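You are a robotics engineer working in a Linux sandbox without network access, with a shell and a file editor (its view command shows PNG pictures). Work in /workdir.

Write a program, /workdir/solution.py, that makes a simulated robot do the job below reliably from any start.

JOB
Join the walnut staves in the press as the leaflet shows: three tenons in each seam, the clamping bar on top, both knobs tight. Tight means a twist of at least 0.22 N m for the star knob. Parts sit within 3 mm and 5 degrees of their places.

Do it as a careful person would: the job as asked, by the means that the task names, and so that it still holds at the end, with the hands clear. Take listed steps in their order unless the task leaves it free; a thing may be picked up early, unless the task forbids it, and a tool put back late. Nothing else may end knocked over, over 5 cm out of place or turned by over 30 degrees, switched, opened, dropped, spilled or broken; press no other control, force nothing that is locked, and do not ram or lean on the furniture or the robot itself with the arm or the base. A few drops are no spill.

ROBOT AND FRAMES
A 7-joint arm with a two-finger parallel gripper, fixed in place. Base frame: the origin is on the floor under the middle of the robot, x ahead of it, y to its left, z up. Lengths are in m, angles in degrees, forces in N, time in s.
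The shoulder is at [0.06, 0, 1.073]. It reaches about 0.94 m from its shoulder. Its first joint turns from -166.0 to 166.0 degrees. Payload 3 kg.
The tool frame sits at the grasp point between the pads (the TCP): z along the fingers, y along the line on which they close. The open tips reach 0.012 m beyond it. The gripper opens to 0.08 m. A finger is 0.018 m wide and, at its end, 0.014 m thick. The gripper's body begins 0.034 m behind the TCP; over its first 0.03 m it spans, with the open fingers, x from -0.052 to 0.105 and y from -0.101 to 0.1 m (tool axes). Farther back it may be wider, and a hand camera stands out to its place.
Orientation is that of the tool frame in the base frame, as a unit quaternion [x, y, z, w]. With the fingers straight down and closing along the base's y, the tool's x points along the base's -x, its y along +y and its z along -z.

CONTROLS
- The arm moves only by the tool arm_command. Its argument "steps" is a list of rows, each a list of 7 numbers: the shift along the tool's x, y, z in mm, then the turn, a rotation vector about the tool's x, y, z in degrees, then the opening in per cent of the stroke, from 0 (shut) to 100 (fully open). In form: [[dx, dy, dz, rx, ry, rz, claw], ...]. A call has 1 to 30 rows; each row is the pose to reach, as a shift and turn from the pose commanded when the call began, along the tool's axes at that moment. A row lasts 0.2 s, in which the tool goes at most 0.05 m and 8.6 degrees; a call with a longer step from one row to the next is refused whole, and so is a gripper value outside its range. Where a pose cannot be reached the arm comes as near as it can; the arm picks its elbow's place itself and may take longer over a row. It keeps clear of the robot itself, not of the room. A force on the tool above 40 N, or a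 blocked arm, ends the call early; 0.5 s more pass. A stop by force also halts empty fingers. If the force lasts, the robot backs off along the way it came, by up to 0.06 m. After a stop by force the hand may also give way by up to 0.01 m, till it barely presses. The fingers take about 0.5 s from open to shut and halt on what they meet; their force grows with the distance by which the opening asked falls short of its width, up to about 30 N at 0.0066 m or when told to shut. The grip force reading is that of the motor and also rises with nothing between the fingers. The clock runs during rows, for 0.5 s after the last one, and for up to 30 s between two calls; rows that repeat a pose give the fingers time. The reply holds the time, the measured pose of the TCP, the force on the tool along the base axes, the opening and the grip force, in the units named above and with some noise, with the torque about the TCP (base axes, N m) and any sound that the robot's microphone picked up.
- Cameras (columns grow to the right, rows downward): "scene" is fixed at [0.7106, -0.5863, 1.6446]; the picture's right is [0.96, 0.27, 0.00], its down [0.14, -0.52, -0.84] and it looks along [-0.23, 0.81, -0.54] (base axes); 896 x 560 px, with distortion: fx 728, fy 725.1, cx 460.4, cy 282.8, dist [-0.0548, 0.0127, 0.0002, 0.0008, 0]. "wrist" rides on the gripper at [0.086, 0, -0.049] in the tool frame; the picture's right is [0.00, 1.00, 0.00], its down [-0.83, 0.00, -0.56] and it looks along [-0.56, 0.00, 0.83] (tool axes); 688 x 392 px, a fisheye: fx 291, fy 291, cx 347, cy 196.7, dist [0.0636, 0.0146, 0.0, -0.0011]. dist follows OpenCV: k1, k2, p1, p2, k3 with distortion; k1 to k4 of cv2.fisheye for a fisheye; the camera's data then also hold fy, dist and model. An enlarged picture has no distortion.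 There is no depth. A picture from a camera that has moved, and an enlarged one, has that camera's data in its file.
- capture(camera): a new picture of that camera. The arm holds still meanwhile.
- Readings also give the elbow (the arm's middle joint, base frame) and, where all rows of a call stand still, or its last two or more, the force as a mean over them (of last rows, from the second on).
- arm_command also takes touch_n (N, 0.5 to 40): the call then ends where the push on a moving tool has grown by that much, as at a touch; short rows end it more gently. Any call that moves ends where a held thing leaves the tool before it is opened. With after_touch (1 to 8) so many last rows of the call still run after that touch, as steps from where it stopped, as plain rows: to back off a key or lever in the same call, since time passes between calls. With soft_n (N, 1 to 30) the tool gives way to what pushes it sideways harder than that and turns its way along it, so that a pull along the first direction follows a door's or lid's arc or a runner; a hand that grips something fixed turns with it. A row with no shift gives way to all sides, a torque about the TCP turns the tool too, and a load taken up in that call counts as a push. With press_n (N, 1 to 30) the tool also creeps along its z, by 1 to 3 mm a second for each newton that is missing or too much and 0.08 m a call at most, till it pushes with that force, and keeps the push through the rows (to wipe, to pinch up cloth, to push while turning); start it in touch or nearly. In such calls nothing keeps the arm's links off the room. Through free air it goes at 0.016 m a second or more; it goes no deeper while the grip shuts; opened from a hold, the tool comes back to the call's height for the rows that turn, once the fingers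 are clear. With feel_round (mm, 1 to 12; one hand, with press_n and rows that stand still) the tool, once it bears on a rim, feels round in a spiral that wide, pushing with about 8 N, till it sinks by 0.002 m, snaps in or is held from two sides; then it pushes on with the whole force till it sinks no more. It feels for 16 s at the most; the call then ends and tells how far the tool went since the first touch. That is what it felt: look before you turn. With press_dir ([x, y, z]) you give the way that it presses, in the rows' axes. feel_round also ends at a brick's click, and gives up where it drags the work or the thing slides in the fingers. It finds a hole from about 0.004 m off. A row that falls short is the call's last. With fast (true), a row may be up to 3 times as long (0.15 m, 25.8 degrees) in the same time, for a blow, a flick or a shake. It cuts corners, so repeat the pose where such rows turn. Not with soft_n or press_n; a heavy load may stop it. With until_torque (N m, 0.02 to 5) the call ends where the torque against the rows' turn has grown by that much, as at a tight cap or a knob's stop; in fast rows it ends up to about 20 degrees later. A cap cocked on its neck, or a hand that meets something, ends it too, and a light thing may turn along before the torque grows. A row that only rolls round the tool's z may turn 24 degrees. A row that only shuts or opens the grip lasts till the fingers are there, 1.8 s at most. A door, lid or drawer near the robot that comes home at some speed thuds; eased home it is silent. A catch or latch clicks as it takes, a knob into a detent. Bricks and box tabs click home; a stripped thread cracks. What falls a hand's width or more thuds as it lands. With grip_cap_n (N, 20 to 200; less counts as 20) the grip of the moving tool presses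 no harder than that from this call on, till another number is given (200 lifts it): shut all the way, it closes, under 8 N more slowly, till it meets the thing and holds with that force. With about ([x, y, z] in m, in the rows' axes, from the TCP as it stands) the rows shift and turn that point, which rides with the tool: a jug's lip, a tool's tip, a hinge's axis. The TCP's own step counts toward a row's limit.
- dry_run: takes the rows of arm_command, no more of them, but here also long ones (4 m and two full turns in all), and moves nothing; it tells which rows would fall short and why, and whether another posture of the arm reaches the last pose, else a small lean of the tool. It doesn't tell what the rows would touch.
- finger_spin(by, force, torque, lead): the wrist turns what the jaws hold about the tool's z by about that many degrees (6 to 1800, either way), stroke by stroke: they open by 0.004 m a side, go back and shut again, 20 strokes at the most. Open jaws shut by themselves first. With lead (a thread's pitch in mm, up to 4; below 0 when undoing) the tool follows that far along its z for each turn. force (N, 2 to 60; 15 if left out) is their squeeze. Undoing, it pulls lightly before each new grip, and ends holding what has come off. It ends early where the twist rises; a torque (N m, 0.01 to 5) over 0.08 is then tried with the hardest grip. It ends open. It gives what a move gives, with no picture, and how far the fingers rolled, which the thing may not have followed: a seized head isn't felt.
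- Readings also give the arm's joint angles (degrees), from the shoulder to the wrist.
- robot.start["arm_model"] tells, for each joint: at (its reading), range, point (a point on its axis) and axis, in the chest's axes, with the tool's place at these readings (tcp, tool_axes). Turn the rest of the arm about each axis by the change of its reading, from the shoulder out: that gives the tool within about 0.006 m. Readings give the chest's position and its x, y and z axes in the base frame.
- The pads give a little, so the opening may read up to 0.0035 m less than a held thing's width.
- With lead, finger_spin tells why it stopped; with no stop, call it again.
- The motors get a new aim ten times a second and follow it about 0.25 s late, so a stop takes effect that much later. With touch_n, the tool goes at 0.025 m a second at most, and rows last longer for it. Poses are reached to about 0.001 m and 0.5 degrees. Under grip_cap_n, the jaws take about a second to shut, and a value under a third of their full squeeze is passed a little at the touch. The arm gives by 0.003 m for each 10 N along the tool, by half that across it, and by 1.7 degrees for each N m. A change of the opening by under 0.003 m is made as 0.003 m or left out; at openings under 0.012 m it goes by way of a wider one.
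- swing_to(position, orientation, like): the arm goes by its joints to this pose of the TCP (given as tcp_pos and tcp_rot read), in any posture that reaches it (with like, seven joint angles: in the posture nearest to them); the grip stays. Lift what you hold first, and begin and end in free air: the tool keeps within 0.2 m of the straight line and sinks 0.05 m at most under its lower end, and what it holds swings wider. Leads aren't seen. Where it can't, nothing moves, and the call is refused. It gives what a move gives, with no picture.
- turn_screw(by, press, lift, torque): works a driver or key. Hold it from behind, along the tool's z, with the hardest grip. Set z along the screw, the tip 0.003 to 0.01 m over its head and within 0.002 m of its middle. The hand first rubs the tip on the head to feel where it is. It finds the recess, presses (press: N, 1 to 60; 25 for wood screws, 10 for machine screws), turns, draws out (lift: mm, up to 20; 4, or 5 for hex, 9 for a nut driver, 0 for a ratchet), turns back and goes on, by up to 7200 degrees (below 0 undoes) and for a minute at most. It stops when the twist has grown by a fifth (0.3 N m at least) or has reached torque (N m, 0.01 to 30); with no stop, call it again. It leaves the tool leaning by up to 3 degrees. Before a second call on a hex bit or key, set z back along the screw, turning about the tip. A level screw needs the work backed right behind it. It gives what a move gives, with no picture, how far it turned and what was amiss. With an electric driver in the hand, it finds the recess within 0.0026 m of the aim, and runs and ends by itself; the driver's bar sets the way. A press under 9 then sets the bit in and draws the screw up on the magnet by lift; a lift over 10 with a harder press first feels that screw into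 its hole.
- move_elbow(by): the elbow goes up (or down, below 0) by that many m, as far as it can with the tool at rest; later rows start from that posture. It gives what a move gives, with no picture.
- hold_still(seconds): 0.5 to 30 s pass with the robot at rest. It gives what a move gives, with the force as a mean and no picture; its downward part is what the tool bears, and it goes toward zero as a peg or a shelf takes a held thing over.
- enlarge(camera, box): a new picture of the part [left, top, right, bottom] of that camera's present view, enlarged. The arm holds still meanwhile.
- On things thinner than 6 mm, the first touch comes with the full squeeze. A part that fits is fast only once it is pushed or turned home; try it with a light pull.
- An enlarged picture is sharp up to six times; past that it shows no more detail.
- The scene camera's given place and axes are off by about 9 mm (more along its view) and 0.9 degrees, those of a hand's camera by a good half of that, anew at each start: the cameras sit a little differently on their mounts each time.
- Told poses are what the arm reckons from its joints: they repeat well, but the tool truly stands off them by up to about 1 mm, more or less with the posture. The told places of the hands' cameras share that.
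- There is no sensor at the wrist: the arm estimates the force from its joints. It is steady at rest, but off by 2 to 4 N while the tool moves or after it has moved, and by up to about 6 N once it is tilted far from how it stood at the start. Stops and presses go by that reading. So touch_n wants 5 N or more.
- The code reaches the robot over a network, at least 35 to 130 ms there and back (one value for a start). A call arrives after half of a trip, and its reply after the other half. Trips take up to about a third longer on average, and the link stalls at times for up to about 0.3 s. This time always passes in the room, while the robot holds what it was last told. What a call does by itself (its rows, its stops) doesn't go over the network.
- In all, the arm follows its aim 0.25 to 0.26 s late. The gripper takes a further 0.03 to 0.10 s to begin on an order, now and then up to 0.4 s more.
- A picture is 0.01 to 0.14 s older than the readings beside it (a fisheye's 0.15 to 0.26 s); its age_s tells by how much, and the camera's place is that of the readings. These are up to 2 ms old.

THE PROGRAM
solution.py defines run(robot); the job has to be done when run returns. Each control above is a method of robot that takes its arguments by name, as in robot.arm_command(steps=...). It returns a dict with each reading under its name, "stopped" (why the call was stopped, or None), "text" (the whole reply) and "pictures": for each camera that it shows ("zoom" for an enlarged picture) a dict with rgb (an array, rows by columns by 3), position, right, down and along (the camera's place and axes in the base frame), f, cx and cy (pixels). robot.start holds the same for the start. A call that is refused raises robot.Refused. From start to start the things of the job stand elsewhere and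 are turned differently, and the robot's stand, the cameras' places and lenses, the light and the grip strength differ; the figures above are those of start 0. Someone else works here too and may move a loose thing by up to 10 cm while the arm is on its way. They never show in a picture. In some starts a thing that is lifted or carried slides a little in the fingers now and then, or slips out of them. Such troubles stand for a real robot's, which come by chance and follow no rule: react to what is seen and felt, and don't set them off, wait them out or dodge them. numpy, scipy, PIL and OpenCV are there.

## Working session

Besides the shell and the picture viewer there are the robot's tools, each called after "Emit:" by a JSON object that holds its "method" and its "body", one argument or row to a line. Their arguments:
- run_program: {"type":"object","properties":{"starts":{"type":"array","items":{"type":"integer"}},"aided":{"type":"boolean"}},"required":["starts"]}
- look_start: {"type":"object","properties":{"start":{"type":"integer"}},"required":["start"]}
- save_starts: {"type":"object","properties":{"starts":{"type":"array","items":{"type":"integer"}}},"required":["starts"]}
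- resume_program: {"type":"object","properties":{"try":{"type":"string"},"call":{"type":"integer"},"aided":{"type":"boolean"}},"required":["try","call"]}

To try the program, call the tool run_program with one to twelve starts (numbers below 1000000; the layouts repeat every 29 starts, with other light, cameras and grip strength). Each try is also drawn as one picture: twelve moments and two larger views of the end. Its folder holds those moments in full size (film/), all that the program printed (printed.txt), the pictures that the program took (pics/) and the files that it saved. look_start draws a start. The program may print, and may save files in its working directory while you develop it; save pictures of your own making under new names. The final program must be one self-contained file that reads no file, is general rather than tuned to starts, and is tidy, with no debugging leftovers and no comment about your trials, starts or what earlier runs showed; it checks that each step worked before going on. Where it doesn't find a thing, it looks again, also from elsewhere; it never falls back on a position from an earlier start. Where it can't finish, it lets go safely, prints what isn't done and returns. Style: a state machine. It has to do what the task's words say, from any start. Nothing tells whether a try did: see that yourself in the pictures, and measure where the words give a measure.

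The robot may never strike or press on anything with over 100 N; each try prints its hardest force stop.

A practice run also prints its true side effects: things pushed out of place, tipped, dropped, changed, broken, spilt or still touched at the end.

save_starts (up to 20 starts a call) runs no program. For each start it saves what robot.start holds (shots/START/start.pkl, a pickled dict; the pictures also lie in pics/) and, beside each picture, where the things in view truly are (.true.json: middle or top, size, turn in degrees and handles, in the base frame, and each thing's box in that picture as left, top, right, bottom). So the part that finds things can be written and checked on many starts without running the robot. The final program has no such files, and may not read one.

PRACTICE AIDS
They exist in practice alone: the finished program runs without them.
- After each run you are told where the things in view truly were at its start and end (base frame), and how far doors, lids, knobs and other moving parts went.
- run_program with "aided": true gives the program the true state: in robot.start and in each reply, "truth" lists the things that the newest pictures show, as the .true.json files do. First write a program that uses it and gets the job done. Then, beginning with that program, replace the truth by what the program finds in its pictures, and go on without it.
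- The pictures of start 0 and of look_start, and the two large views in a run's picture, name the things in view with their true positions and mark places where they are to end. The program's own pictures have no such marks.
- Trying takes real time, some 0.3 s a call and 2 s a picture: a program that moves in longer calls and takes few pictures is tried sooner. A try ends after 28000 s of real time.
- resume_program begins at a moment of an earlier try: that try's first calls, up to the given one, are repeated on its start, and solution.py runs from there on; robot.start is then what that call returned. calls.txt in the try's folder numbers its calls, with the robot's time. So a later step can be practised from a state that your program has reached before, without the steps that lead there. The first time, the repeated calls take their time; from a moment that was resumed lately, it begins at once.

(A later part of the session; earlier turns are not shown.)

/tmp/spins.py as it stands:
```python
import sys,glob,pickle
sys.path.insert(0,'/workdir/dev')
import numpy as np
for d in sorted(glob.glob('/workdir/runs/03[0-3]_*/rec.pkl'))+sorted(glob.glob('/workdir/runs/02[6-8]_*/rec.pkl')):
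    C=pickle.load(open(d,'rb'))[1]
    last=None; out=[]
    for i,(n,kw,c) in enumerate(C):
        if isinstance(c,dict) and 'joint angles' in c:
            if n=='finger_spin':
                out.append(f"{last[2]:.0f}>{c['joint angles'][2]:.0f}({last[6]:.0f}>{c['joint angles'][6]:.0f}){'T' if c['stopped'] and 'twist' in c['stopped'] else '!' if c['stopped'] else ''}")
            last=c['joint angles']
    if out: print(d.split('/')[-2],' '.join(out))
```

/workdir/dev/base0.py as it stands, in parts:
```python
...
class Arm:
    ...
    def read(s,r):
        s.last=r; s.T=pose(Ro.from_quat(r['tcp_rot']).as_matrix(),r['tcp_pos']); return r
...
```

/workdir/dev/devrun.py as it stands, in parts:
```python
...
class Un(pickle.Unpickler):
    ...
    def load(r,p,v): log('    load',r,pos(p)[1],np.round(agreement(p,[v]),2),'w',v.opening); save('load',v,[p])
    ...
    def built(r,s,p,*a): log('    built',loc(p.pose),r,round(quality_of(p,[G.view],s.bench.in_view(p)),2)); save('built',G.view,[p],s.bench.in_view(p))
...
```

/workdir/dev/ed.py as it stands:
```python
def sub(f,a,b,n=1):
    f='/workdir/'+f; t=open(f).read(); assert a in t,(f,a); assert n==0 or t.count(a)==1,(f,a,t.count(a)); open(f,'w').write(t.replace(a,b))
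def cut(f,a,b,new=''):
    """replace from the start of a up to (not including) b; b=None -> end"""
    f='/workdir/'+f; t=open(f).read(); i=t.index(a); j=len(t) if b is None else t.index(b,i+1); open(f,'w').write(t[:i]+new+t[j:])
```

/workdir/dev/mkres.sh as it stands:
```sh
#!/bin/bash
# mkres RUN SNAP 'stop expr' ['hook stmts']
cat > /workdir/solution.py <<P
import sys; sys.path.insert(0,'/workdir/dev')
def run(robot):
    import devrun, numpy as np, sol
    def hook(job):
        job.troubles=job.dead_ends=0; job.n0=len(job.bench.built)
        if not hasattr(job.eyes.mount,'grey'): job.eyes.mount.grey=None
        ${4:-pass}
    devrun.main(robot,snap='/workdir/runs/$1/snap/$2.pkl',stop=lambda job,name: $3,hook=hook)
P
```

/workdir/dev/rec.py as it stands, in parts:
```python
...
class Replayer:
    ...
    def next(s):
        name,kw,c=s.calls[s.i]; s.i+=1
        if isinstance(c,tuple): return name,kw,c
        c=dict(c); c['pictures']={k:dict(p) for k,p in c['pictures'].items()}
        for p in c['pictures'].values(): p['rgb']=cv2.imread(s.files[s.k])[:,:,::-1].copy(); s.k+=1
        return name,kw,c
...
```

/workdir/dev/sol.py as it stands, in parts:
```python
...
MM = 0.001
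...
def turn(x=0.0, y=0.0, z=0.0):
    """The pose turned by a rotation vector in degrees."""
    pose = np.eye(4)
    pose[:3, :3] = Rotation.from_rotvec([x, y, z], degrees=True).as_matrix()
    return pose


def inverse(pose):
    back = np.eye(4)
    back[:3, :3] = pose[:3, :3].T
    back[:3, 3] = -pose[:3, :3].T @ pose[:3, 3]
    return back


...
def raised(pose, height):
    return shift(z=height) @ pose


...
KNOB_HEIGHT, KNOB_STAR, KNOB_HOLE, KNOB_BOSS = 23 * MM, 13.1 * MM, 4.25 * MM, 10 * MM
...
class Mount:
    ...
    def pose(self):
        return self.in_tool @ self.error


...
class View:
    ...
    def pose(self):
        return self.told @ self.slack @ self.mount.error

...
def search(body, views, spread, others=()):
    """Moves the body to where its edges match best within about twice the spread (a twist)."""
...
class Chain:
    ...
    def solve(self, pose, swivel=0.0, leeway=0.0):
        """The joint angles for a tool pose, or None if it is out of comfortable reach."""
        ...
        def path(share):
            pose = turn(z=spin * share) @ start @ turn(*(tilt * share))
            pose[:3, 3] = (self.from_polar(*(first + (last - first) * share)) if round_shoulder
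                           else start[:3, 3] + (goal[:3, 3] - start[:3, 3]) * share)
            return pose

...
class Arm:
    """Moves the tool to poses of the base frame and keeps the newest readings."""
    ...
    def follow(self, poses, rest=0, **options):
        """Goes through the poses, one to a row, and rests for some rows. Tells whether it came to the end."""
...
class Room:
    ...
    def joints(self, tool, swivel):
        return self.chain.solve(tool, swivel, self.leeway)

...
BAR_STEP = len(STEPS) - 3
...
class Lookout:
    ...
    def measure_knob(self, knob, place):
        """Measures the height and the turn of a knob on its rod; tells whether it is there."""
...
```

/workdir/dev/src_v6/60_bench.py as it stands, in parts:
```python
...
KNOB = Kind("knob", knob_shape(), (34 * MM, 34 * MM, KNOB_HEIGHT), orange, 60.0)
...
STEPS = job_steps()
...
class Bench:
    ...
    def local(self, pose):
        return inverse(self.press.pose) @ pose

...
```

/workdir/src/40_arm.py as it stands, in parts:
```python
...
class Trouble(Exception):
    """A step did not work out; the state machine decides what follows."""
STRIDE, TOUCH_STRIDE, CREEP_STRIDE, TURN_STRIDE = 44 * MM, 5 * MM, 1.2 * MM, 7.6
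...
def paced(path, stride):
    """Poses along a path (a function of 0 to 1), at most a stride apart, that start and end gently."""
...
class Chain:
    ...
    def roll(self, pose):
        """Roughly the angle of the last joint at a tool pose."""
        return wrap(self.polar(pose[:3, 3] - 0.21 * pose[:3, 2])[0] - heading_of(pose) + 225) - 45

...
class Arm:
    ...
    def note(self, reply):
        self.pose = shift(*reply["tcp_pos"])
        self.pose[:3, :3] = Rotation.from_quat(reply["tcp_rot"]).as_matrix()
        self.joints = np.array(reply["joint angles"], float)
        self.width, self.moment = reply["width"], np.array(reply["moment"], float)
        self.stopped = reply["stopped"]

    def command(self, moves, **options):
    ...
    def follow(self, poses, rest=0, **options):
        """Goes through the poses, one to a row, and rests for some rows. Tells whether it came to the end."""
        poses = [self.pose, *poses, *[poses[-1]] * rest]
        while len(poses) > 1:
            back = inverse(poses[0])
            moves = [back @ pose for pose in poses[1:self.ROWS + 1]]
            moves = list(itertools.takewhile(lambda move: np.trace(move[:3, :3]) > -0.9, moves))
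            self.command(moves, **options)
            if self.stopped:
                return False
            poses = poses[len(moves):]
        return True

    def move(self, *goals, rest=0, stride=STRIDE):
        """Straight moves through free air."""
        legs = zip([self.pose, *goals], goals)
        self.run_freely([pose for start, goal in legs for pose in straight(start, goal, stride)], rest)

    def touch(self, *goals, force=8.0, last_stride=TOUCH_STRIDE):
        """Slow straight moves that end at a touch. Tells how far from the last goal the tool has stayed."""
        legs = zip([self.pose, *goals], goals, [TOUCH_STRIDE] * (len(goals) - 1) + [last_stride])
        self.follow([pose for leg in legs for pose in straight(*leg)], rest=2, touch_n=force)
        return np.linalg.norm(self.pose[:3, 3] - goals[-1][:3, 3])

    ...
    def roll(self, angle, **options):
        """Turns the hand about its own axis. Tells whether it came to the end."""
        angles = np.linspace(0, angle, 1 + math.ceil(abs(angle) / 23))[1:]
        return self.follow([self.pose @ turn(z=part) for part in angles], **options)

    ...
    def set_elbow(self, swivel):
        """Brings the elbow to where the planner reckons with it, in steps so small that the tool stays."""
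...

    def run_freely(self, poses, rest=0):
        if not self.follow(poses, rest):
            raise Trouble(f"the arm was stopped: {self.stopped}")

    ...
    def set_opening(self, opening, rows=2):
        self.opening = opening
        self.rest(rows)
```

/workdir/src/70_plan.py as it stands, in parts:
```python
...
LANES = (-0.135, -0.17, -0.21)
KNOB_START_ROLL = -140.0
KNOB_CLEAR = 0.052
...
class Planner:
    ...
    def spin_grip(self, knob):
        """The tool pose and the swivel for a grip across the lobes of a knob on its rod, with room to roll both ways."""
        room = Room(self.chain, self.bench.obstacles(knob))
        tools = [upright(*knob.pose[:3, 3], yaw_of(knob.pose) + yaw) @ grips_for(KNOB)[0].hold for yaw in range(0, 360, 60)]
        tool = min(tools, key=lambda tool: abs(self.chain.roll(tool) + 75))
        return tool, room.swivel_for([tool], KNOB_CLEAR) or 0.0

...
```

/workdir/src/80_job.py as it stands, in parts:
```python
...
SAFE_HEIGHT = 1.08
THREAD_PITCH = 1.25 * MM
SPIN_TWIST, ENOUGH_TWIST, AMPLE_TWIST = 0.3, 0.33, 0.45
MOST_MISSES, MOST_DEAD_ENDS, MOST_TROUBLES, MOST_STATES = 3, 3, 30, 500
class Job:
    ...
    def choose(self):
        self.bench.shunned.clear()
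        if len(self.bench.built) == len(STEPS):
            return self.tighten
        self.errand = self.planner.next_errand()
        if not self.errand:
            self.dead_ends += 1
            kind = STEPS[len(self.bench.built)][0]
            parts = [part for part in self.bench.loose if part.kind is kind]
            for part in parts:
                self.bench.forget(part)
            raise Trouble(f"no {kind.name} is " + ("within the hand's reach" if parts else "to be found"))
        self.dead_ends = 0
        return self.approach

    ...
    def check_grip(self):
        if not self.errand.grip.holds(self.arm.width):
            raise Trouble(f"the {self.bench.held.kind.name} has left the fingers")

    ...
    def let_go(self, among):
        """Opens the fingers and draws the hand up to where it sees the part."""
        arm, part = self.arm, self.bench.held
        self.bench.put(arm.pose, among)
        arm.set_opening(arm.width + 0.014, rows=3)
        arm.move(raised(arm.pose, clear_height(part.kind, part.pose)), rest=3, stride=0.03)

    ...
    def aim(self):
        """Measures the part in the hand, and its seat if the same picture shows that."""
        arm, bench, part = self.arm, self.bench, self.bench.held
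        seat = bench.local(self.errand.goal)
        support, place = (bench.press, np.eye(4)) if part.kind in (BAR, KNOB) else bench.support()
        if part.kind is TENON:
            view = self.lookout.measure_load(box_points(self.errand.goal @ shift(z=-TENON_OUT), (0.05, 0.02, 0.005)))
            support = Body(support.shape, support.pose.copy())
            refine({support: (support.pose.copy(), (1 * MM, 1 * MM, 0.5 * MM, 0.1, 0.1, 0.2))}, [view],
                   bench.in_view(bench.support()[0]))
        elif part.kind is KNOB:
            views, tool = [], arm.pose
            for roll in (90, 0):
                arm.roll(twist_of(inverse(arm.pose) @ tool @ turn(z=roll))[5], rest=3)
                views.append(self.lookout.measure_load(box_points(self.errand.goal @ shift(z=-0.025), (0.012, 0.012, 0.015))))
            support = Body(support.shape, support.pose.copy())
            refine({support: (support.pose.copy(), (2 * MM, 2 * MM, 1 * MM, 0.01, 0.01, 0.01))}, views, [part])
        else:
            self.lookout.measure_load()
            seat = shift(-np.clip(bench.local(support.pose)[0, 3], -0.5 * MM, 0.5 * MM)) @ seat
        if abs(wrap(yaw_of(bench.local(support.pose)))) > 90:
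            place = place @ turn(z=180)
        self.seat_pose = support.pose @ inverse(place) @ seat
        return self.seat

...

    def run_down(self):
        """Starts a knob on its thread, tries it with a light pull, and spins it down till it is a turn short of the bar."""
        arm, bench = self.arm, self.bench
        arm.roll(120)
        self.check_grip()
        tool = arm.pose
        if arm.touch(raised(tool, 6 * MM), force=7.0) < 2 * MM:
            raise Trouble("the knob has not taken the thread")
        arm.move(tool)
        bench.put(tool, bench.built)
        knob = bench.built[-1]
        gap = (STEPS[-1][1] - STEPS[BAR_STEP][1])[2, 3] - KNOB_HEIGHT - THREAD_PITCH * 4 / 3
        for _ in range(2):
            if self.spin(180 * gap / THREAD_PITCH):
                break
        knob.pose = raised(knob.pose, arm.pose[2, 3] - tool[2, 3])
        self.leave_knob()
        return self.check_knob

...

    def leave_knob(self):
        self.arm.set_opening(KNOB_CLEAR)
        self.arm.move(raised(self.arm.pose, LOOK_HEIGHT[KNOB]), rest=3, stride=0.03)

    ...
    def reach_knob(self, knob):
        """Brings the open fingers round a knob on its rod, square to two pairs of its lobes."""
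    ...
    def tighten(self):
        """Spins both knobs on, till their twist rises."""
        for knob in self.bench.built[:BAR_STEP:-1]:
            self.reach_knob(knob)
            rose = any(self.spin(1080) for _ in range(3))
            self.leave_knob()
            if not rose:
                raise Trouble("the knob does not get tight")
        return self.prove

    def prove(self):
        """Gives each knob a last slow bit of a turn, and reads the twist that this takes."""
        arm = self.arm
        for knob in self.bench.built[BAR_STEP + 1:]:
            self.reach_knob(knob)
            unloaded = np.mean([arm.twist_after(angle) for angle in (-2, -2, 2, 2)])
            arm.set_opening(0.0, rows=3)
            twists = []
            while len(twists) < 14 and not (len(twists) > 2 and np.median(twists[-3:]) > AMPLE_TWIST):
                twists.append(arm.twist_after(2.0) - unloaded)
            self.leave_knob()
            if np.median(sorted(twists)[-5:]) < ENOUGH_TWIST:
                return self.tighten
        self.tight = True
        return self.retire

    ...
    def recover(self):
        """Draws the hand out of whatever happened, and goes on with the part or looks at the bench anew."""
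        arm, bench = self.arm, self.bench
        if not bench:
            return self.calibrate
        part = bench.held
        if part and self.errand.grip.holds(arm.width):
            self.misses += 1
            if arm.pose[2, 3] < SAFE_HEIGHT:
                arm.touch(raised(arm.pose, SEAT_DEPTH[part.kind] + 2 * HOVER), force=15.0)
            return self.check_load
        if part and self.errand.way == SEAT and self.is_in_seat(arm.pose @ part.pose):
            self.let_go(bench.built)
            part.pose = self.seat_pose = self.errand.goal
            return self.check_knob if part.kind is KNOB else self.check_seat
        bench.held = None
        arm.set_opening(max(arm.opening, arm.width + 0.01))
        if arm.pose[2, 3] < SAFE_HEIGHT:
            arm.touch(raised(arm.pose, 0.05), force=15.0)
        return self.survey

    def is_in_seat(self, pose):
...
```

```bash
cd /workdir; cat > /tmp/oor.py <<'E'
import sys,glob,pickle,collections
sys.path.insert(0,'/workdir/dev')
import numpy as np
keys=collections.Counter(); n=0
for d in sorted(glob.glob('/workdir/runs/02[5-9]_*/rec.pkl')+glob.glob('/workdir/runs/03[0-3]_*/rec.pkl')):
    C=pickle.load(open(d,'rb'))[1]; n+=1
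    for i,(nm,kw,c) in enumerate(C):
        if isinstance(c,dict):
            keys.update(c.keys())
            for k in c:
                if 'reach' in k: print(d.split('/')[-2],i+1,nm,len(kw.get('steps',[])),{k:v for k,v in kw.items() if k!='steps'},c[k],c['joint angles'])
        else: print(d.split('/')[-2],i+1,nm,c)
print(n,keys)
E
python3 /tmp/oor.py | cut -c1-330 | tail -40; cat dev/rec.py
```

```text
027_start106 662 arm_command 28 {} row 11 (row 11: joint 5, 6 at its end (1 is at the shoulder); short by 0.01 m and 6.0 degrees) [97.2, 12.7, -107.4, 135.8, -163.4, -32.5, -3.5]
027_start106 663 arm_command 9 {} row 1 (row 1: joint 5, 6 at its end (1 is at the shoulder); short by 0.01 m and 6.0 degrees) [96.2, 13.7, -106.3, 135.6, -162.7, -32.9, -2.1]
027_start106 668 arm_command 22 {} row 12 (row 12: joint 2, 7 at its end (1 is at the shoulder); short by 0.007 m and 4.0 degrees) [68.5, -98.9, -60.7, 141.0, -70.8, 102.5, -208.6]
027_start106 669 arm_command 5 {} row 1 (row 1: joint 2, 7 at its end (1 is at the shoulder); short by 0.01 m and 5.0 degrees) [68.5, -98.6, -60.5, 141.0, -70.6, 102.7, -208.6]
027_start106 671 arm_command 17 {} row 3 (row 3: joint 2, 7 at its end (1 is at the shoulder); short by 0.006 m and 7.0 degrees) [69.0, -98.0, -60.3, 140.8, -70.2, 102.9, -208.7]
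029_start10 537 arm_command 12 {'touch_n': 15.0} row 5 (row 5: the arm is stretched; short by 0.005 m and 0.0 degrees) [-2.2, 66.2, -59.1, 25.4, 38.5, 128.2, -28.1]
029_start10 539 arm_command 12 {'touch_n': 15.0} row 4 (row 4: the arm is stretched; short by 0.006 m and 0.0 degrees) [-3.2, 65.1, -55.5, 24.4, 35.4, 128.8, -27.5]
43 Counter({'stopped': 26090, 'text': 26090, 'pictures': 26090, 'time_s': 20068, 'tcp_pos': 20068, 'tcp_rot': 20068, 'force': 20068, 'moment': 20068, 'width': 20068, 'grasp_force': 20068, 'joint angles': 20068, 'elbow': 20068, 'chest position': 20068, 'chest axes': 20068, "joints allow a turn about the tool's z of": 16785, 'mean
import pickle,glob,os,time,numpy as np,cv2,traceback
class Recorder:
    def __init__(s,robot):
        s._r=robot; s.Refused=robot.Refused; s.start=robot.start; s.calls=[]; s.t0=time.time(); s.tr=0
    def __getattr__(s,name):
        def f(**kw):
            t=time.time()
            if len(s.calls)>1500 or t-s.t0>4200: print('CALL LIMIT'); raise SystemExit
            try: r=getattr(s._r,name)(**kw)
            except s._r.Refused as e:
                s.calls.append((name,kw,('refused',str(e)))); raise
            s.tr+=time.time()-t
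            c=dict(r); c['pictures']={k:{a:b for a,b in p.items() if a!='rgb'} for k,p in r.get('pictures',{}).items()}
            s.calls.append((name,kw,c)); return r
        return f
    def save(s):
        pickle.dump((s.start,s.calls),open('rec.pkl','wb'))
        print(f'real {time.time()-s.t0:.0f}s, of that in calls {s.tr:.0f}s, {len(s.calls)} calls')
class End(BaseException): pass
class Replayer:
    class Refused(Exception): pass
    def __init__(s,folder,stop=None):
        s.folder=folder; s.start,s.calls=pickle.load(open(folder+'/rec.pkl','rb')); s.i=0; s.stop=stop
        s.files=[f for f in sorted(glob.glob(folder+'/pics/*.png'),key=lambda f:int(os.path.basename(f).split('_')[0])) if not os.path.basename(f).startswith('000')]
        n=sum(len(c[2]['pictures']) for c in s.calls if isinstance(c[2],dict)); s.files=s.files[len(s.files)-n:]; s.k=0
    def next(s):
        name,kw,c=s.calls[s.i]; s.i+=1
        if isinstance(c,tuple): return name,kw,c
        c=dict(c); c['pictures']={k:dict(p) for k,p in c['pictures'].items()}
        for p in c['pictures'].values(): p['rgb']=cv2.imread(s.files[s.k])[:,:,::-1].copy(); s.k+=1
        return name,kw,c
    def __getattr__(s,name):
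        def f(**kw):
            if s.i>=len(s.calls) or s.i==s.stop: raise End()
            if s.calls[s.i][0]!=name: print('replay diverges at',s.i,name,'recorded',s.calls[s.i][0]); raise End()
            _,_,c=s.next()
            if isinstance(c,tuple): raise s.Refused(c[1])
            return c
        return f
def views_of(folder,mount,calls=None):
    """views of a recording, by call number"""
    import sol
    start,C=pickle.load(open(folder+'/rec.pkl','rb')); V={}
    files=[f for f in sorted(glob.glob(folder+'/pics/*.png'),key=lambda f:int(os.path.basename(f).split('_')[0])) if not os.path.basename(f).startswith('000')]
    n=sum(len(c[2]['pictures']) for c in C if isinstance(c[2],dict)); files=files[len(files)-n:]; k=0
    arm=sol.Arm.__new__(sol.Arm)
    if 'tcp_pos' in start: arm.note(start)
    for i,(name,kw,c) in enumerate(C,1):
        if isinstance(c,tuple): continue
        if 'tcp_pos' in c: arm.note(c)
        for p in c['pictures'].values():
            if name=='enlarge' and (calls is None or i in calls):
                p=dict(p,rgb=cv2.imread(files[k])[:,:,::-1].copy()); V[i]=sol.View(p,mount,arm.pose,arm.width)
            k+=1
    return V
def run_with(robot,fn):
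    r=Recorder(robot)
    try: fn(r)
    except Exception: traceback.print_exc(file=__import__('sys').stdout)
    finally: r.save()
```

```bash
cd /workdir; cp -r src dev/src_v7; cat > /tmp/e1.py <<'E'
from ed import *
A='src/40_arm.py'; J='src/80_job.py'; P='src/70_plan.py'; B='src/60_bench.py'
sub(A,'''        self.stopped = reply["stopped"]
''','''        self.stopped = reply["stopped"] or next((name for name in reply if name.startswith("out of reach")), None)
''')
sub(A,"poses = [self.pose, *poses, *[poses[-1]] * rest]","poses = [self.pose, *poses, *poses[-1:] * rest]")
sub(A,'''    def run_freely(self''','''    def unwind(self):
        """Rolls the hand back if its joint has come to a stop, and fetches the elbow, which strays when that happens."""
        if not self.chain.low[6] + 3 < self.joints[6] < self.chain.high[6] - 3:
            self.roll(math.copysign(60, -self.joints[6]), touch_n=8.0)
            self.set_elbow(self.swivel)

    def run_freely(self''')
sub(P,"KNOB_START_ROLL = -140.0","KNOB_START_ROLL, SPIN_ROLL = -140.0, -110.0")
sub(P,"abs(self.chain.roll(tool) + 75))","abs(self.chain.roll(tool) - SPIN_ROLL))")
sub(P,"for a grip across the lobes of a knob on its rod, with room to roll both ways.","for a grip across the lobes of a knob on its rod, with room for long strokes.")
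sub(J,"THREAD_PITCH = 1.25 * MM\n","THREAD_PITCH, KNOB_PLAY = 1.25 * MM, 1.8 * MM\n")
sub(J,'''        if len(self.bench.built) == len(STEPS):
            return self.tighten
''','''        if self.bench.knob_play() > 2 * KNOB_PLAY:
            return self.run_down
        if len(self.bench.built) == len(STEPS):
            return self.tighten
''')
sub(J,'''        if part.kind is KNOB:
            return self.run_down
''','''        if part.kind is KNOB:
            return self.start_knob
''')
cut(J,"    def run_down(self):","    def leave_knob(self):",'''    def start_knob(self):
        """Turns a knob on to its thread, about the rod's axis, and tries it with a light pull."""
        arm, hold = self.arm, inverse(self.seat_pose) @ self.arm.pose
        arm.run_freely(paced(lambda share: self.seat_pose @ turn(z=-120 * share) @ hold, STRIDE))
        self.check_grip()
        tool = arm.pose
        if arm.touch(raised(tool, 6 * MM), force=7.0) < 2 * MM:
            raise Trouble("the knob has not taken the thread")
        arm.move(tool)
        self.let_go(self.bench.built)
        return self.run_down

    def run_down(self):
        """Spins the newest knob down till it has little play left. One that is tight alone would tilt the bar."""
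        bench, knob = self.bench, self.bench.built[-1]
        self.reach_knob(knob)
        height = self.arm.pose[2, 3]
        self.spin(360 * (bench.knob_play() - KNOB_PLAY) / THREAD_PITCH)
        knob.pose = raised(knob.pose, self.arm.pose[2, 3] - height)
        self.leave_knob()
        if not self.lookout.measure_knob(knob, bench.local(knob.pose)) or bench.knob_play() > 2 * KNOB_PLAY:
            raise Trouble("the knob does not run down")
        return self.choose

    def spin(self, angle):
        """Spins the knob between the fingers by an angle, or till it is tight, in strokes clear of the wrist's stop."""
        arm = self.arm
        for _ in range(4):
            if angle < 30:
                return
            arm.set_opening(KNOB_CLEAR)
            arm.roll(60 * round((SPIN_ROLL - arm.joints[6]) / 60))
            reply = self.robot.finger_spin(by=min(angle, 1080), force=20, torque=SPIN_TWIST, lead=THREAD_PITCH / MM)
            arm.note(reply)
            angle = 0 if "twist" in str(arm.stopped) else angle - reply["fingers rolled"]

''')
sub(J,'''            rose = any(self.spin(1080) for _ in range(3))
            self.leave_knob()
            if not rose:
''','''            self.spin(3240)
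            rose = self.arm.stopped
            self.leave_knob()
            if not rose:
''')
sub(J,'''            if np.median(sorted(twists)[-5:]) < ENOUGH_TWIST:
''','''            if np.median(sorted(twists)[-5:]) < ENOUGH_TWIST:
                self.troubles += 1
''')
sub(J,'''            arm.touch(raised(arm.pose, 0.05), force=15.0)
        return self.survey''','''            arm.touch(raised(arm.pose, 0.05), force=15.0)
        arm.unwind()
        return self.survey''')
E
PYTHONPATH=dev python3 /tmp/e1.py; cat dev/ed.py; sed -n '268,370p' src/60_bench.py; grep -n "def clear_height" -A5 src/*.py
```

```text
def sub(f,a,b,n=1):
    f='/workdir/'+f; t=open(f).read(); assert a in t,(f,a); assert n==0 or t.count(a)==1,(f,a,t.count(a)); open(f,'w').write(t.replace(a,b))
def cut(f,a,b,new=''):
    """replace from the start of a up to (not including) b; b=None -> end"""
    f='/workdir/'+f; t=open(f).read(); i=t.index(a); j=len(t) if b is None else t.index(b,i+1); open(f,'w').write(t[:i]+new+t[j:])

class Bench:
    """What is known of the things on the bench: the loose parts, the built ones in their order, and doubtful places."""

    def __init__(self, press, shoulder):
        self.press = press
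        self.leaflet = None
        self.back = obstacle(press.pose @ LEAFLET_LINE, [((-0.6, 0, -0.12), (0.6, LEAFLET_HEIGHT, 0.015))])
        self.surroundings = obstacle(press.pose, SURROUNDINGS)
        self.robot = obstacle(shift(*shoulder), [((-0.2, -0.13, -0.6), (0.11, 0.13, 0.12))])
        self.rack = self.held = None
        self.loose, self.built, self.shunned = [], [], []

    def things(self, *without):
        things = [self.press, self.leaflet, self.rack, *self.loose, *self.built]
        return [thing for thing in things if thing is not None and thing not in without]

    def obstacles(self, *without):
        """All that the arm has to keep clear of; while the leaflet is not found, it may be anywhere along the back."""
        fixed = [self.surroundings, self.robot, *self.shunned] + ([] if self.leaflet else [self.back])
        return [thing for thing in fixed if thing not in without] + self.things(*without)

    def in_view(self, *without):
        """All that may hide something from a camera."""
        return self.things(*without) + [part for part in [self.held] if part not in (None, *without)]

    def lookalikes(self, kind):
        """The known things that have a kind of part's colour, or pictures of it."""
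        alike = [thing for thing in self.things(self.press, self.leaflet) if thing.kind.material is kind.material]
        return alike + [self.leaflet or self.back] + ([self.press] if kind.material is maple else [])

    def missing(self):
        """The parts that are still needed, and neither on the bench nor in the hand."""
        needed = collections.Counter(kind for kind, _ in STEPS[len(self.built):])
        return needed - collections.Counter(part.kind for part in (*self.loose, self.held) if part)

    def sort_outer_staves(self, views):
        """An outer stave that stands upside down has been taken for the other one."""
        for seen, kind in itertools.permutations((FIRST_STAVE, LAST_STAVE)):
            staves = [part for part in self.loose if part.kind is seen]
            if self.missing()[kind] and len(staves) > len(self.turns().get(seen, ())):
                self.forget(staves[-1])
                self.loose.append(Part(kind, staves[-1].pose @ kind.turned_over, views))

    def in_rack(self, part):
        return (part.kind is TENON and self.rack is not None and lean_of(part.pose) < 10
                and min(np.linalg.norm((self.rack.pose @ slot - part.pose)[:3, 3]) for slot in RACK_SLOTS) < 0.012)

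    def is_inside_press(self, point):
        return Blocks([(self.press.pose, self.press.shape.solids)]).gaps_to_points(point[None])[0] == 0

    def has_dropped_home(self, part):
        """Whether a fallen part is the one that is due and sits in its seat. A knob has yet to take its thread."""
        kind, place = STEPS[len(self.built)]
        pose = inverse(place) @ self.local(part.pose)
        return part.kind is kind is not KNOB and np.linalg.norm(pose[:3, 3]) < 2.5 * MM and abs(pose[0, 0]) * pose[2, 2] > 0.99

    def forget(self, part):
        """Strikes off a thing that is not where it was, but keeps clear of its place. The rack goes with its tenons."""
        gone = [other for other in self.loose if other is part or part is self.rack and self.in_rack(other)]
        self.loose = [other for other in self.loose if other not in gone]
        self.shunned.append(part)
        if part is self.rack:
            self.rack = None

    def take(self, part, tool):
        self.loose.remove(part)
        self.held, part.held, part.pose, part.sightings = part, True, inverse(tool) @ part.pose, ()

    def put(self, tool, among):
        """The held part comes to stand where it is, among the loose or the built parts: upright, if it nearly is so."""
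        part, pose = self.held, right_way_up(self.held.kind, tool @ self.held.pose)
        if lean_of(pose) < 45:
            pose = upright(*pose[:3, 3], yaw_of(pose))
        self.held, part.held, part.pose = None, False, pose if among is self.built else resting(part.kind, pose)
        among.append(part)

    def local(self, pose):
        return inverse(self.press.pose) @ pose

    def support(self):
        """The newest stave, with the place that it should have."""
        staves = [(part, place) for part, (kind, place) in zip(self.built, STEPS) if kind in STAVES]
        return staves[-1] if staves else (self.press, np.eye(4))

    def turns(self):
        """The steps that are still to do, by the kind of part that they take."""
        turns = {}
        for step in range(len(self.built), len(STEPS)):
            turns.setdefault(STEPS[step][0], []).append(step)
        return turns

    def foreseen(self, step, *without):
        """The obstacles that there will be when a step is due."""
        turns = self.turns()
        gone = [part for part in self.loose if turns.get(part.kind, [step])[-1] < step]
        coming = [Part(kind, self.press.pose @ place) for kind, place in STEPS[len(self.built):step]]
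        return self.obstacles(*gone, *without) + coming

    def on_top(self, points, margin=0.0):
        """Whether all the points lie over the bench top, that far from its edges."""
        points = apply(inverse(self.press.pose), points)[..., :2]
        return bool(np.all((points > BENCH_LOW + margin) & (points < BENCH_HIGH - margin)))
src/65_grips.py:14:def clear_height(kind, pose):
src/65_grips.py-15-    """How far the tool rises from a part, to be clear of it and to see it."""
src/65_grips.py-16-    return LOOK_HEIGHT[kind] + kind.length / 2 * abs(pose[2, 0])
src/65_grips.py-17-
src/65_grips.py-18-
src/65_grips.py-19-def slant_of(tool):
```

```bash
cd /workdir; cat > /tmp/e2.py <<'E'
from ed import *
A='src/40_arm.py'; J='src/80_job.py'; P='src/70_plan.py'; B='src/60_bench.py'
sub(J,"arm.run_freely(paced(lambda share: self.seat_pose","arm.follow(paced(lambda share: self.seat_pose")
cut(J,"    def spin(self, angle):","    def leave_knob(self):",'''    def spin(self, angle):
        """Spins the knob by an angle, in strokes clear of the wrist's stop. Tells whether it got too tight for that."""
        arm = self.arm
        for _ in range(4):
            if angle > 30:
                arm.set_opening(KNOB_CLEAR)
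                arm.roll(60 * round((SPIN_ROLL - arm.joints[6]) / 60))
                reply = self.robot.finger_spin(by=min(angle, 1080), force=20, torque=SPIN_TWIST, lead=THREAD_PITCH / MM)
                arm.note(reply)
                angle = 0 if "twist" in str(arm.stopped) else angle - reply["fingers rolled"]
        return bool(arm.stopped)

''')
sub(J,'''            self.spin(3240)
            rose = self.arm.stopped
''','''            rose = self.spin(3240)
''')
sub(B,'''    def turns(self):''','''    def knob_play(self):
        """How far the newest knob stands above the bar; none while no knob is fitted."""
        if len(self.built) <= BAR_STEP + 1:
            return 0.0
        return (self.local(self.built[-1].pose) - STEPS[BAR_STEP][1])[2, 3] - KNOB_HEIGHT

    def turns(self):''')
E
PYTHONPATH=dev python3 /tmp/e2.py; ./build.sh; cat > solution.py <<'E'
import sys; sys.path.insert(0,'/workdir/dev')
from sol import *
def run(robot):
    arm=Arm(robot); arm.set_opening(0.052)
    print(arm.touch(raised(arm.pose,0.05),force=15),arm.stopped,arm.joints)
    arm.unwind(); print(arm.pose[:3,3],arm.stopped,arm.joints,arm.chain.solve(arm.pose,0,3))
    print(arm.touch(raised(arm.pose,0.05),force=15),arm.stopped,arm.joints)
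E
ls runs/033_start153/snap | tail -22
```

```text
52_choose.pkl
534_tighten.pkl
548_prove.pkl
56_grasp.pkl
577_retire.pkl
58_lift.pkl
59_check_load.pkl
60_carry.pkl
66_set_down.pkl
70_approach.pkl
70_choose.pkl
78_grasp.pkl
80_lift.pkl
81_check_load.pkl
82_carry.pkl
84_set_down.pkl
88_approach.pkl
88_choose.pkl
94_grasp.pkl
96_lift.pkl
97_check_load.pkl
98_carry.pkl
```

Emit:
{"method": "resume_program", "body": {
  "try": "031_start147",
  "call": 420
}}

```text
start 147: the program ran to its end; ended at 929 s after 9 calls; force stops 0; side effects: none; picture: runs/038_start147/film.png
truly, at the start (base frame, m): outer walnut stave middle [0.146, 0.58, 0.768], turned -130.0 degrees; small loose tenon middle [0.595, 0.166, 0.772], turned -41.0 degrees; small loose tenon middle [0.626, 0.202, 0.772], turned -41.0 degrees; small loose tenon middle [0.658, 0.239, 0.772], turned -41.0 degrees; inner walnut stave middle [0.033, 0.674, 0.768], turned 51.0 degrees; small loose tenon middle [0.627, 0.139, 0.772], turned -41.0 degrees; small loose tenon middle [0.658, 0.175, 0.772], turned -41.0 degrees; small loose tenon middle [0.689, 0.211, 0.772], turned -41.0 degrees; inner walnut stave middle [0.558, 0.25, 0.768], turned 43.0 degrees; small loose tenon middle [0.659, 0.111, 0.772], turned -41.0 degrees; small loose tenon middle [0.69, 0.147, 0.772], turned -41.0 degrees; small loose tenon middle [0.721, 0.184, 0.772], turned -41.0 degrees; outer walnut stave middle [0.099, 0.631, 0.768], turned 46.0 degrees; maple clamping bar middle [0.288, 0.35, 0.751], turned -48.0 degrees; star knob middle [0.17, 0.355, 0.751], turned 113.0 degrees; star knob middle [0.488, 0.079, 0.751], turned -58.0 degrees
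truly, at the end (base frame, m): outer walnut stave middle [0.355, 0.44, 0.786], turned 135.0 degrees; inner walnut stave middle [0.356, 0.439, 0.842], turned -45.0 degrees; inner walnut stave middle [0.356, 0.44, 0.898], turned -45.0 degrees; outer walnut stave middle [0.355, 0.44, 0.954], turned -45.0 degrees; maple clamping bar middle [0.356, 0.44, 0.993], turned -45.0 degrees; star knob middle [0.17, 0.355, 0.751], turned 113.0 degrees; star knob middle [0.232, 0.563, 1.021], turned -56.0 degrees; leaflet middle [0.311, 0.827, 0.873], turned -40.0 degrees
0.04990020040039925 out of reach, approached as far as the arm can [144.1  51.2 -89.3 109.4  53.5  77.6 118.7]
[0.2321 0.5631 1.0288] None [ 70.8   9.3   2.2 113.1   0.   57.6  92.2] [ 72.90672892   9.15920459   0.         113.31255085   0.43057594
  57.46441283  91.89177647]
0.0009695359714832707 None [7.040e+01 6.600e+00 2.500e+00 1.091e+02 1.000e-01 6.430e+01 9.210e+01]
```

```bash
cd /workdir; ls runs/033_start153/snap | grep "^46"; dev/mkres.sh 033_start153 463_seat 'job.troubles>=6'
```

```text
463_seat.pkl
467_run_down.pkl
```

Emit:
{"method": "resume_program", "body": {
  "try": "033_start153",
  "call": 463
}}

```text
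start 153: the program ran to its end; ended at 1426 s after 112 calls; force stops 0; side effects: none; picture: runs/039_start153/film.png
truly, at the start (base frame, m): outer walnut stave middle [0.242, 0.626, 0.768], turned 44.0 degrees; small loose tenon middle [0.614, 0.171, 0.772], turned -49.0 degrees; small loose tenon middle [0.65, 0.203, 0.772], turned -49.0 degrees; small loose tenon middle [0.687, 0.234, 0.772], turned -49.0 degrees; inner walnut stave middle [0.051, 0.785, 0.768], turned -153.0 degrees; small loose tenon middle [0.642, 0.139, 0.772], turned -49.0 degrees; small loose tenon middle [0.678, 0.171, 0.772], turned -49.0 degrees; small loose tenon middle [0.714, 0.202, 0.772], turned -49.0 degrees; inner walnut stave middle [0.585, 0.25, 0.768], turned 39.0 degrees; small loose tenon middle [0.669, 0.108, 0.772], turned -49.0 degrees; small loose tenon middle [0.705, 0.139, 0.772], turned -49.0 degrees; small loose tenon middle [0.742, 0.171, 0.772], turned -49.0 degrees; outer walnut stave middle [0.204, 0.706, 0.768], turned 59.0 degrees; maple clamping bar middle [0.361, 0.412, 0.751], turned -44.0 degrees; star knob middle [0.344, 0.308, 0.751], turned -163.0 degrees; star knob middle [0.609, 0.601, 0.751], turned 105.0 degrees
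truly, at the end (base frame, m): outer walnut stave middle [0.462, 0.475, 0.786], turned -45.0 degrees; inner walnut stave middle [0.461, 0.474, 0.898], turned 135.0 degrees; inner walnut stave middle [0.462, 0.474, 0.842], turned -45.0 degrees; outer walnut stave middle [0.461, 0.475, 0.954], turned -45.0 degrees; maple clamping bar middle [0.462, 0.475, 0.993], turned -45.0 degrees; star knob middle [0.584, 0.352, 1.015], turned -125.0 degrees; star knob middle [0.338, 0.598, 1.015], turned 97.0 degrees
The panel is joined and both knobs are tight.
real 317s, of that in calls 308s, 112 calls
sim time 1425.7
```

```bash
cd /workdir; grep -v "stock" runs/039_start153/log.txt | cut -c1-200 | sed 's/the commanded pose.*heard: None//' | awk '/twist [-0-9]/{printf "%s ",$5; next} {print}' | head -80; sed -i "s/03\[0-3\]_/03[9]_/; s/+sorted(glob.glob('\/workdir\/runs\/02\[6-8\]_\*\/rec.pkl'))//" /tmp/spins.py; python3 /tmp/spins.py
```

```text
[463 966s] seat
[465 970s]       stop: stopped in row 7: the force on the tool changed by as much as was asked;  F [-1.6, -0.1, 2
[465 970s]     touch [ -0.1  -1.1 -11.3   0.1  -0.2  -0.5] F [-1.6, -0.1, 2.1] w 0.036
[466 973s]     press {'rows': 12} [-0.1  1.   8.3  0.1  0.1  0.4] F [-1.6, -0.9, 6.4] w 0.036
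[467 978s]       stop: stopped in row 5: it sank and bears again, or is held from two sides;  F [0.2, 0.3, 2.6] w 0.036 at [-170.4    6.2  274. ]
[467 978s]     press {'feel_round': 3} [ 3.2 -0.3  1.1  0.   0.1  0.1] F [0.2, 0.3, 2.6] w 0.036
[467 978s] start_knob
[469 983s]       stop: stopped in row 3: the force on the tool changed by as much as was asked;  F [-1.1, -0.2, -
[469 983s]     touch [0. 0. 6. 0. 0. 0.] F [-1.1, -0.2, -0.5] w 0.036
[472 987s] run_down
[475 994s]     built [-174.2    0.8  276.2   -0.1    0.1  -64.3] True 0.98
[476 998s]     touch [ 0.   1.2 -0.3 -0.3 -0.1  0.2] F [-1.2, 0.2, 2.0] w 0.053
[485 1102s]     built [-174.2   -0.5  270.7   -0.     0.1  -10.1] True 0.98
[485 1102s] choose
[485 1102s]     errand seat knob Face at [  40.3 -209.     4.9   -0.     0.    -2.1] lean0 o0 slant0 l0 sw0 m1.0 cost0.0 -> [174.   0. 276.   0.  -0.  30.]
[485 1102s] approach
[488 1109s]     confirm True [  40.  -209.6    4.8   -0.    -0.    -2.5] 0.99
[488 1109s] grasp
[489 1113s]     touch [ 0.6 -0.7  0.6  0.4 -0.   0.1] F [-0.1, -0.1, 0.7] w 0.0524
[490 1115s] lift
[491 1116s] check_load
[492 1116s]     load True [-0.84  0.08  0.33 -0.11  0.18  0.73] [  0.97 159.  ] w 0.0366
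[492 1116s] carry
[492 1116s]     deliver seat [174.   0. 276.   0.  -0.  30.] lean 0 slant 0 sw 0.0  miny -209.0
[494 1124s] aim
[496 1126s]     load True [-0.86  0.09  0.28 -0.18  0.23  0.66] [  0.99 158.  ] w 0.0366
[498 1130s]     load True [-0.89  0.08  0.27 -0.2   0.25  0.81] [  0.96 158.  ] w 0.0366
[498 1130s] seat
[500 1136s]       stop: stopped in row 9: the force on the tool changed by as much as was asked;  F [-0.2, -0.3, 
[500 1136s]     touch [ 0.4 -0.1 -3.7  0.3  0.3 -0.1] F [-0.2, -0.3, 2.0] w 0.0366
[500 1136s] start_knob
[502 1142s]       stop: stopped in row 3: the force on the tool changed by as much as was asked;  F [-0.4, 0.2, 2
[502 1142s]     touch [-0.1  0.   6.   0.   0.   0. ] F [-0.4, 0.2, 2.6] w 0.0366
[505 1146s] run_down
[508 1151s]     built [174.1  -0.1 275.2  -0.1   0.1 -30. ] True 0.99
[509 1156s]     touch [ 0.3 -0.3 -0.1 -0.2 -0.3 -0. ] F [-0.3, 0.2, 2.9] w 0.0507
[518 1239s]     built [172.9  -0.6 271.4  -0.1   0.1 -51.5] True 0.99
[518 1239s] choose
[518 1239s] tighten
[522 1247s]     built [174.2  -0.5 271.1  -0.1   0.1 -51.4] True 1.0
[523 1251s]     touch [-0.3 -1.  -0.3 -0.2  0.4  0.1] F [-0.9, 0.2, 2.7] w 0.0524
[525 1313s]       stop: the twist at the wrist rose to the torque asked for heard: None F [-1.4, 0.4, 0.2] w 0.057 at [173.7  -0.5 264.8]
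[532 1323s]     built [-174.2    0.7  270.7   -0.     0.1  -10.2] True 0.99
[533 1327s]     touch [-0.1  0.5  0.4 -0.1  0.5 -0.1] F [-0.3, 0.9, 1.6] w 0.052
[535 1366s]       stop: the twist at the wrist rose to the torque asked for heard: None F [0.4, -1.6, 1.0] w 0.0564 at [-174.1   -0.2  264.6]
[537 1369s] prove
[542 1376s]     built [-174.2    0.6  269.1   -0.1    0.1  -21.7] True 0.98
[543 1380s]     touch [ 0.2 -0.  -0.4 -0.1  0.2 -0.1] F [-1.3, 0.9, 1.3] w 0.0524
-0.01 0.02 0.03 0.09 0.45 0.16 0.25 0.29 0.4 0.31 0.52 0.24 0.58 [562 1404s]     built [174.4  -0.1 268.4  -0.    0.1 -16.5] True 1.0
[563 1409s]     touch [-0.3 -0.6 -0.4 -0.  -0.3 -0.1] F [-0.3, 0.7, 2.8] w 0.0519
0.01 -0.02 0.0 0.01 0.75 0.93 0.44 [573 1421s] retire
039_start153 4>12(-125>58) 38>23(-115>6) 7>6(-130>50) 27>4(-125>71) 22>23(-104>-78)T 3>15(-119>-44)T
```

```bash
cd /workdir; grep -h -o "TROUBLE [a-z_]* .\{0,60\}" runs/02[5-9]_*/log.txt runs/03[0-3]_*/log.txt | sed 's/row [0-9]*/row N/' | sort | uniq -c | sort -rn | head -30; grep -l "last outer stave does not go" runs/*/log.txt runs/*/printed.txt
```

```text
     43 TROUBLE carry there is no place for the tenon
     36 TROUBLE carry the tenon has left the fingers
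     10 TROUBLE carry the arm was stopped: stopped in row N: the held thing left t
      8 TROUBLE choose no tenon is within the hand's reach
      8 TROUBLE choose no tenon is to be found
      8 TROUBLE check_seat the tenon does not sit in its place
      5 TROUBLE lift the arm was stopped: stopped in row N: the held thing left t
      3 TROUBLE choose no last outer stave is to be found
      3 TROUBLE check_knob the knob is not on its rod
      3 TROUBLE carry the knob has left the fingers
      3 TROUBLE carry the inner stave has left the fingers
      2 TROUBLE seat the inner stave does not go down into its seat
      2 TROUBLE grasp the fingers missed the tenon
      2 TROUBLE check_seat the last outer stave does not sit in its place
      2 TROUBLE check_seat the inner stave does not sit in its place
      2 TROUBLE carry the last outer stave has left the fingers
      2 TROUBLE carry the arm was stopped: stopped in row N: the held thing left 
      1 TROUBLE upend the tenon has left the fingers
      1 TROUBLE upend the arm was stopped: stopped in row N: the force on the tool
      1 TROUBLE seat the knob does not go down into its seat
      1 TROUBLE grasp something is in the way of the grip on the tenon
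      1 TROUBLE check_seat the first outer stave does not sit in its place
      1 TROUBLE check_seat the bar does not sit in its place
      1 TROUBLE check_load the tenon has left the fingers
      1 TROUBLE carry the first outer stave has left the fingers
      1 TROUBLE carry the bar has left the fingers
runs/018_start34/log.txt
runs/018_start36/log.txt
runs/018_start34/printed.txt
runs/018_start36/printed.txt
runs/031_start153/printed.txt
runs/031_start155/printed.txt
runs/031_start156/printed.txt
```

```bash
cd /workdir; cat > /tmp/last.py <<'E'
import glob,re
for f in sorted(glob.glob('/workdir/runs/02[7-9]_*/log.txt')+glob.glob('/workdir/runs/03[0-3]_*/log.txt')):
    L=open(f).read().split('\n'); on=False; out=[]
    for l in L:
        if 'errand' in l: on='seat last outer' in l
        if on and re.search(r'touch|press |load|ends|built|TROUBLE|true_up|confirm',l) and 'stop:' not in l:
            m=re.search(r'\]\s+(\w+).*?\[\s*(.*?)\]',l)
            if m:
                v=m.group(2).split()
                out.append(m.group(1)[0]+('['+' '.join(v[:3])+']' if m.group(1)!='confirm' else ''))
            else: out.append(l.split(']')[1])
    print(f.split('/')[-2][:3]+f.split('/')[-2][9:],' '.join(out[2:]))
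E
python3 /tmp/last.py | cut -c1-260
```

```text
027100  check_load l[-0.5 0.33 -0.43] l[-0.52 0.22 -0.54] t[-0.5 -0.1 -13.7] p[0.4 0.3 -0.9] b[-2.3 0.8 222.6]
027101  check_load l[-0.12 0.09 -0.28] l[-0.17 -0.05 -0.48] t[0.1 0.1 -2.7] b[-1.6 0.1 222.5]
027102  check_load l[-0.64 0.08 -0.52]  TROUBLE carry the last outer stave has left the fingers b[-0. -0. 224.]  TROUBLE check_seat the last outer stave does not sit in its place c t[-0.1 0. 0.1]  check_load l[-0.1 0.15 -0.14] l[-0.08 0.04 -0.45] t[0.4 -0.3 -2
027103  check_load l[0.42 -0.05 -0.69] l[0.43 -0.18 -0.89] t[0.2 -0.4 -2.1] b[-3.6 0.6 221.5]
027104 
027105  check_load l[-0.58 0.15 -0.04] l[-0.6 0.07 -0.19] t[-0.6 -0.2 -2.2] b[-1.6 -0.2 222.9]
027106  check_load l[-0.34 0.28 0.05] l[-0.36 0.24 -0.1] t[-0.8 -0.6 -2.6] b[-2.7 -0.9 221.2]
027107  check_load l[-0.38 -0.1 -0.43]  TROUBLE carry the last outer stave has left the fingers b[0. -0. 224.]  TROUBLE check_seat the last outer stave does not sit in its place
028115  check_load l[-0.14 -0.13 -0.49] l[-0.18 -0.23 -0.71] t[0.1 -0.5 -2.2] b[-2.9 0.6 222.]
028116  check_load l[-0.49 -0.02 -0.38] l[-0.46 0.01 -0.72] t[0.6 -0.4 -2.1] b[1.3 0.6 223.6]
028119 
028120  check_load l[0.19 0.35 -0.61] l[0.14 0.23 -0.9] t[-0.4 0.2 -2.2] b[-2. 0.3 223.3]
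028123  check_load l[0.09 -0.2 -0.46] l[0.05 -0.2 -0.69] t[-0.3 -0.5 -2.4] b[-2.6 0.4 222.8]
028125  check_load l[-0.52 0.31 -0.94] l[-0.59 0.11 -1.38] t[-0.2 -0.3 -2.] b[-3. 1.1 222.7]
028127  check_load l[0.58 0.14 -0.13] l[0.64 0.2 -0.01] t[-0.5 -0.6 -3.1] b[-3.2 1.4 221.9]
028128  check_load l[-0.78 0.2 0.12] l[-0.79 0.14 0.02] t[0.1 -0.1 -2.9] b[-0.9 1. 222.1]
028131  check_load l[-0.29 -0.02 -0.03] l[-0.32 -0.12 -0.11] t[-0.6 0.3 -2.2] b[-0.4 0.6 223.7]
028139  check_load l[0.38 0.14 0.24] l[0.36 0.09 0.13] t[0.3 -0.5 -3.] b[-1.9 0.3 223.4]
028142  check_load l[0.4 0.1 -0.34] l[0.37 -0.03 -0.47] t[-0.4 -0.5 -2.5] b[0.8 0.6 223.5]
028143  check_load l[0.01 0.34 0.07] l[-0.01 0.21 -0.06] t[-0.3 -0.5 -2.6] b[-2.2 -0. 221.6]
02910 
02911  check_load l[0.17 0.3 -0.17] l[0.12 0.23 -0.45] t[0.5 -0.7 -20.4] p[0.3 0.7 -0.6] b[-1.6 0.9 222.] e[0.6 0.9 223.4]
02912 
0296 
0297 
0298 
03010  check_load l[-0.09 0.1 0.36] l[-0.14 -0.02 0.15] t[-0.3 -0.6 -2.2] b[-2.7 0.6 222.3] e[-0.3 -0.2 224.]
03012  check_load l[-0.68 0.33 -0.67] l[-0.61 0.32 -0.48] t[0.5 -0.4 -2.7] b[2. 0. 223.8] e[0.9 0.2 223.6]
03014  check_load l[1.13 0.19 0.66] l[1.16 0.26 0.77] t[-0.1 -0.4 -21.] p[0.2 0.2 -0.2] b[-3.1 0.5 221.6] e[-0.2 0.9 223.5]
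03015  check_load l[0.03 0.08 -0.21] l[0.03 0.04 -0.25] t[-0.2 -0.3 -2.3] b[-0.9 0.7 222.8] e[-0.1 0.8 223.9]
03016  check_load l[-0.41 0.25 -0.23] l[-0.47 0.2 -0.4] t[-0.8 0.1 -2.6] b[0.7 0.3 222.5] e[-1.2 0.2 223.7]
03026 
03029  check_load l[0.31 0.06 -0.4] l[0.35 0.01 -0.43] t[-0.8 -0.2 -3.4] b[-2.9 2. 223.1] e[-1.6 0.9 223.2]  true_up t[-0.3 0.1 -0.3] t[-0.4 0. 0.1] b[-2.1 1.1 222.9] e[-0.6 0.9 223.2]  true_up t[0.1 -0.3 -0.7] t[-0.6 -0. -0.] b[-1.6 1.3 223.1] e[-0.6 0.9 223.
0306  check_load l[0.53 0.32 -0.64]  TROUBLE carry the arm was stopped: stopped in row 5: the held thing left the tool; the commanded pose is now the measured one t[-0.7 -0.3 0.3] c t[-0.4 -0.6 0.4]  check_load l[0.57 0.34 0.11] l[0.57 0.3 0.12] t[0.2 -0.3 -2.
0307  check_load l[-0.39 0.08 -0.16] l[-0.43 -0.01 -0.39] t[-0.1 -0.3 -2.4] b[-2.2 0.7 222.7] e[-0.2 0.6 223.4]
0308  check_load l[0.67 0.07 -0.65] l[0.69 0.15 -0.55] t[0.2 -0.8 -3.2] b[-3.1 0.6 221.9] e[-1. 0.1 223.1]
033147  check_load l[-0.63 0.45 -0.69] l[-0.67 0.37 -0.91] t[0.4 -0.5 -19.5] p[0.5 0.6 -1.] b[-1.1 1.7 223.1] e[0.8 0.9 223.7]
033149  check_load l[0.52 -0.04 -0.74] l[0.49 -0.03 -0.86] t[-0.5 0.1 -2.3] b[-2.1 0.5 222.9] e[-0.8 0.3 223.8]
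033153  check_load l[-0.09 0.02 -1.09] l[-0.1 0.11 -1.07] t[-0.5 -1. -2.4] b[0.4 0.1 223.6] e[-0.1 -0.1 223.8]
033155  check_load l[-0.3 0.43 -0.69] l[-0.34 0.36 -0.88] t[-0.4 -0.8 -19.9] p[0.1 1. -1.2] b[-1.8 0.8 222.] e[0.5 0.1 224.1]
033156  check_load l[0. 0.04 -0.8] l[-0.03 -0.07 -1.01] t[-0.3 -0.4 -21.4] p[-0.2 0.9 17.7] t[-0.5 0.3 -20.6] p[3.2 0.6 -0.2] b[0. 0.1 221.8] e[2.4 -0.5 222.9]  true_up t[0.9 0.6 -0.1] t[-0.1 -0.2 0.] b[-2.1 -0.2 222.] e[0.2 -0.5 222.9]
```

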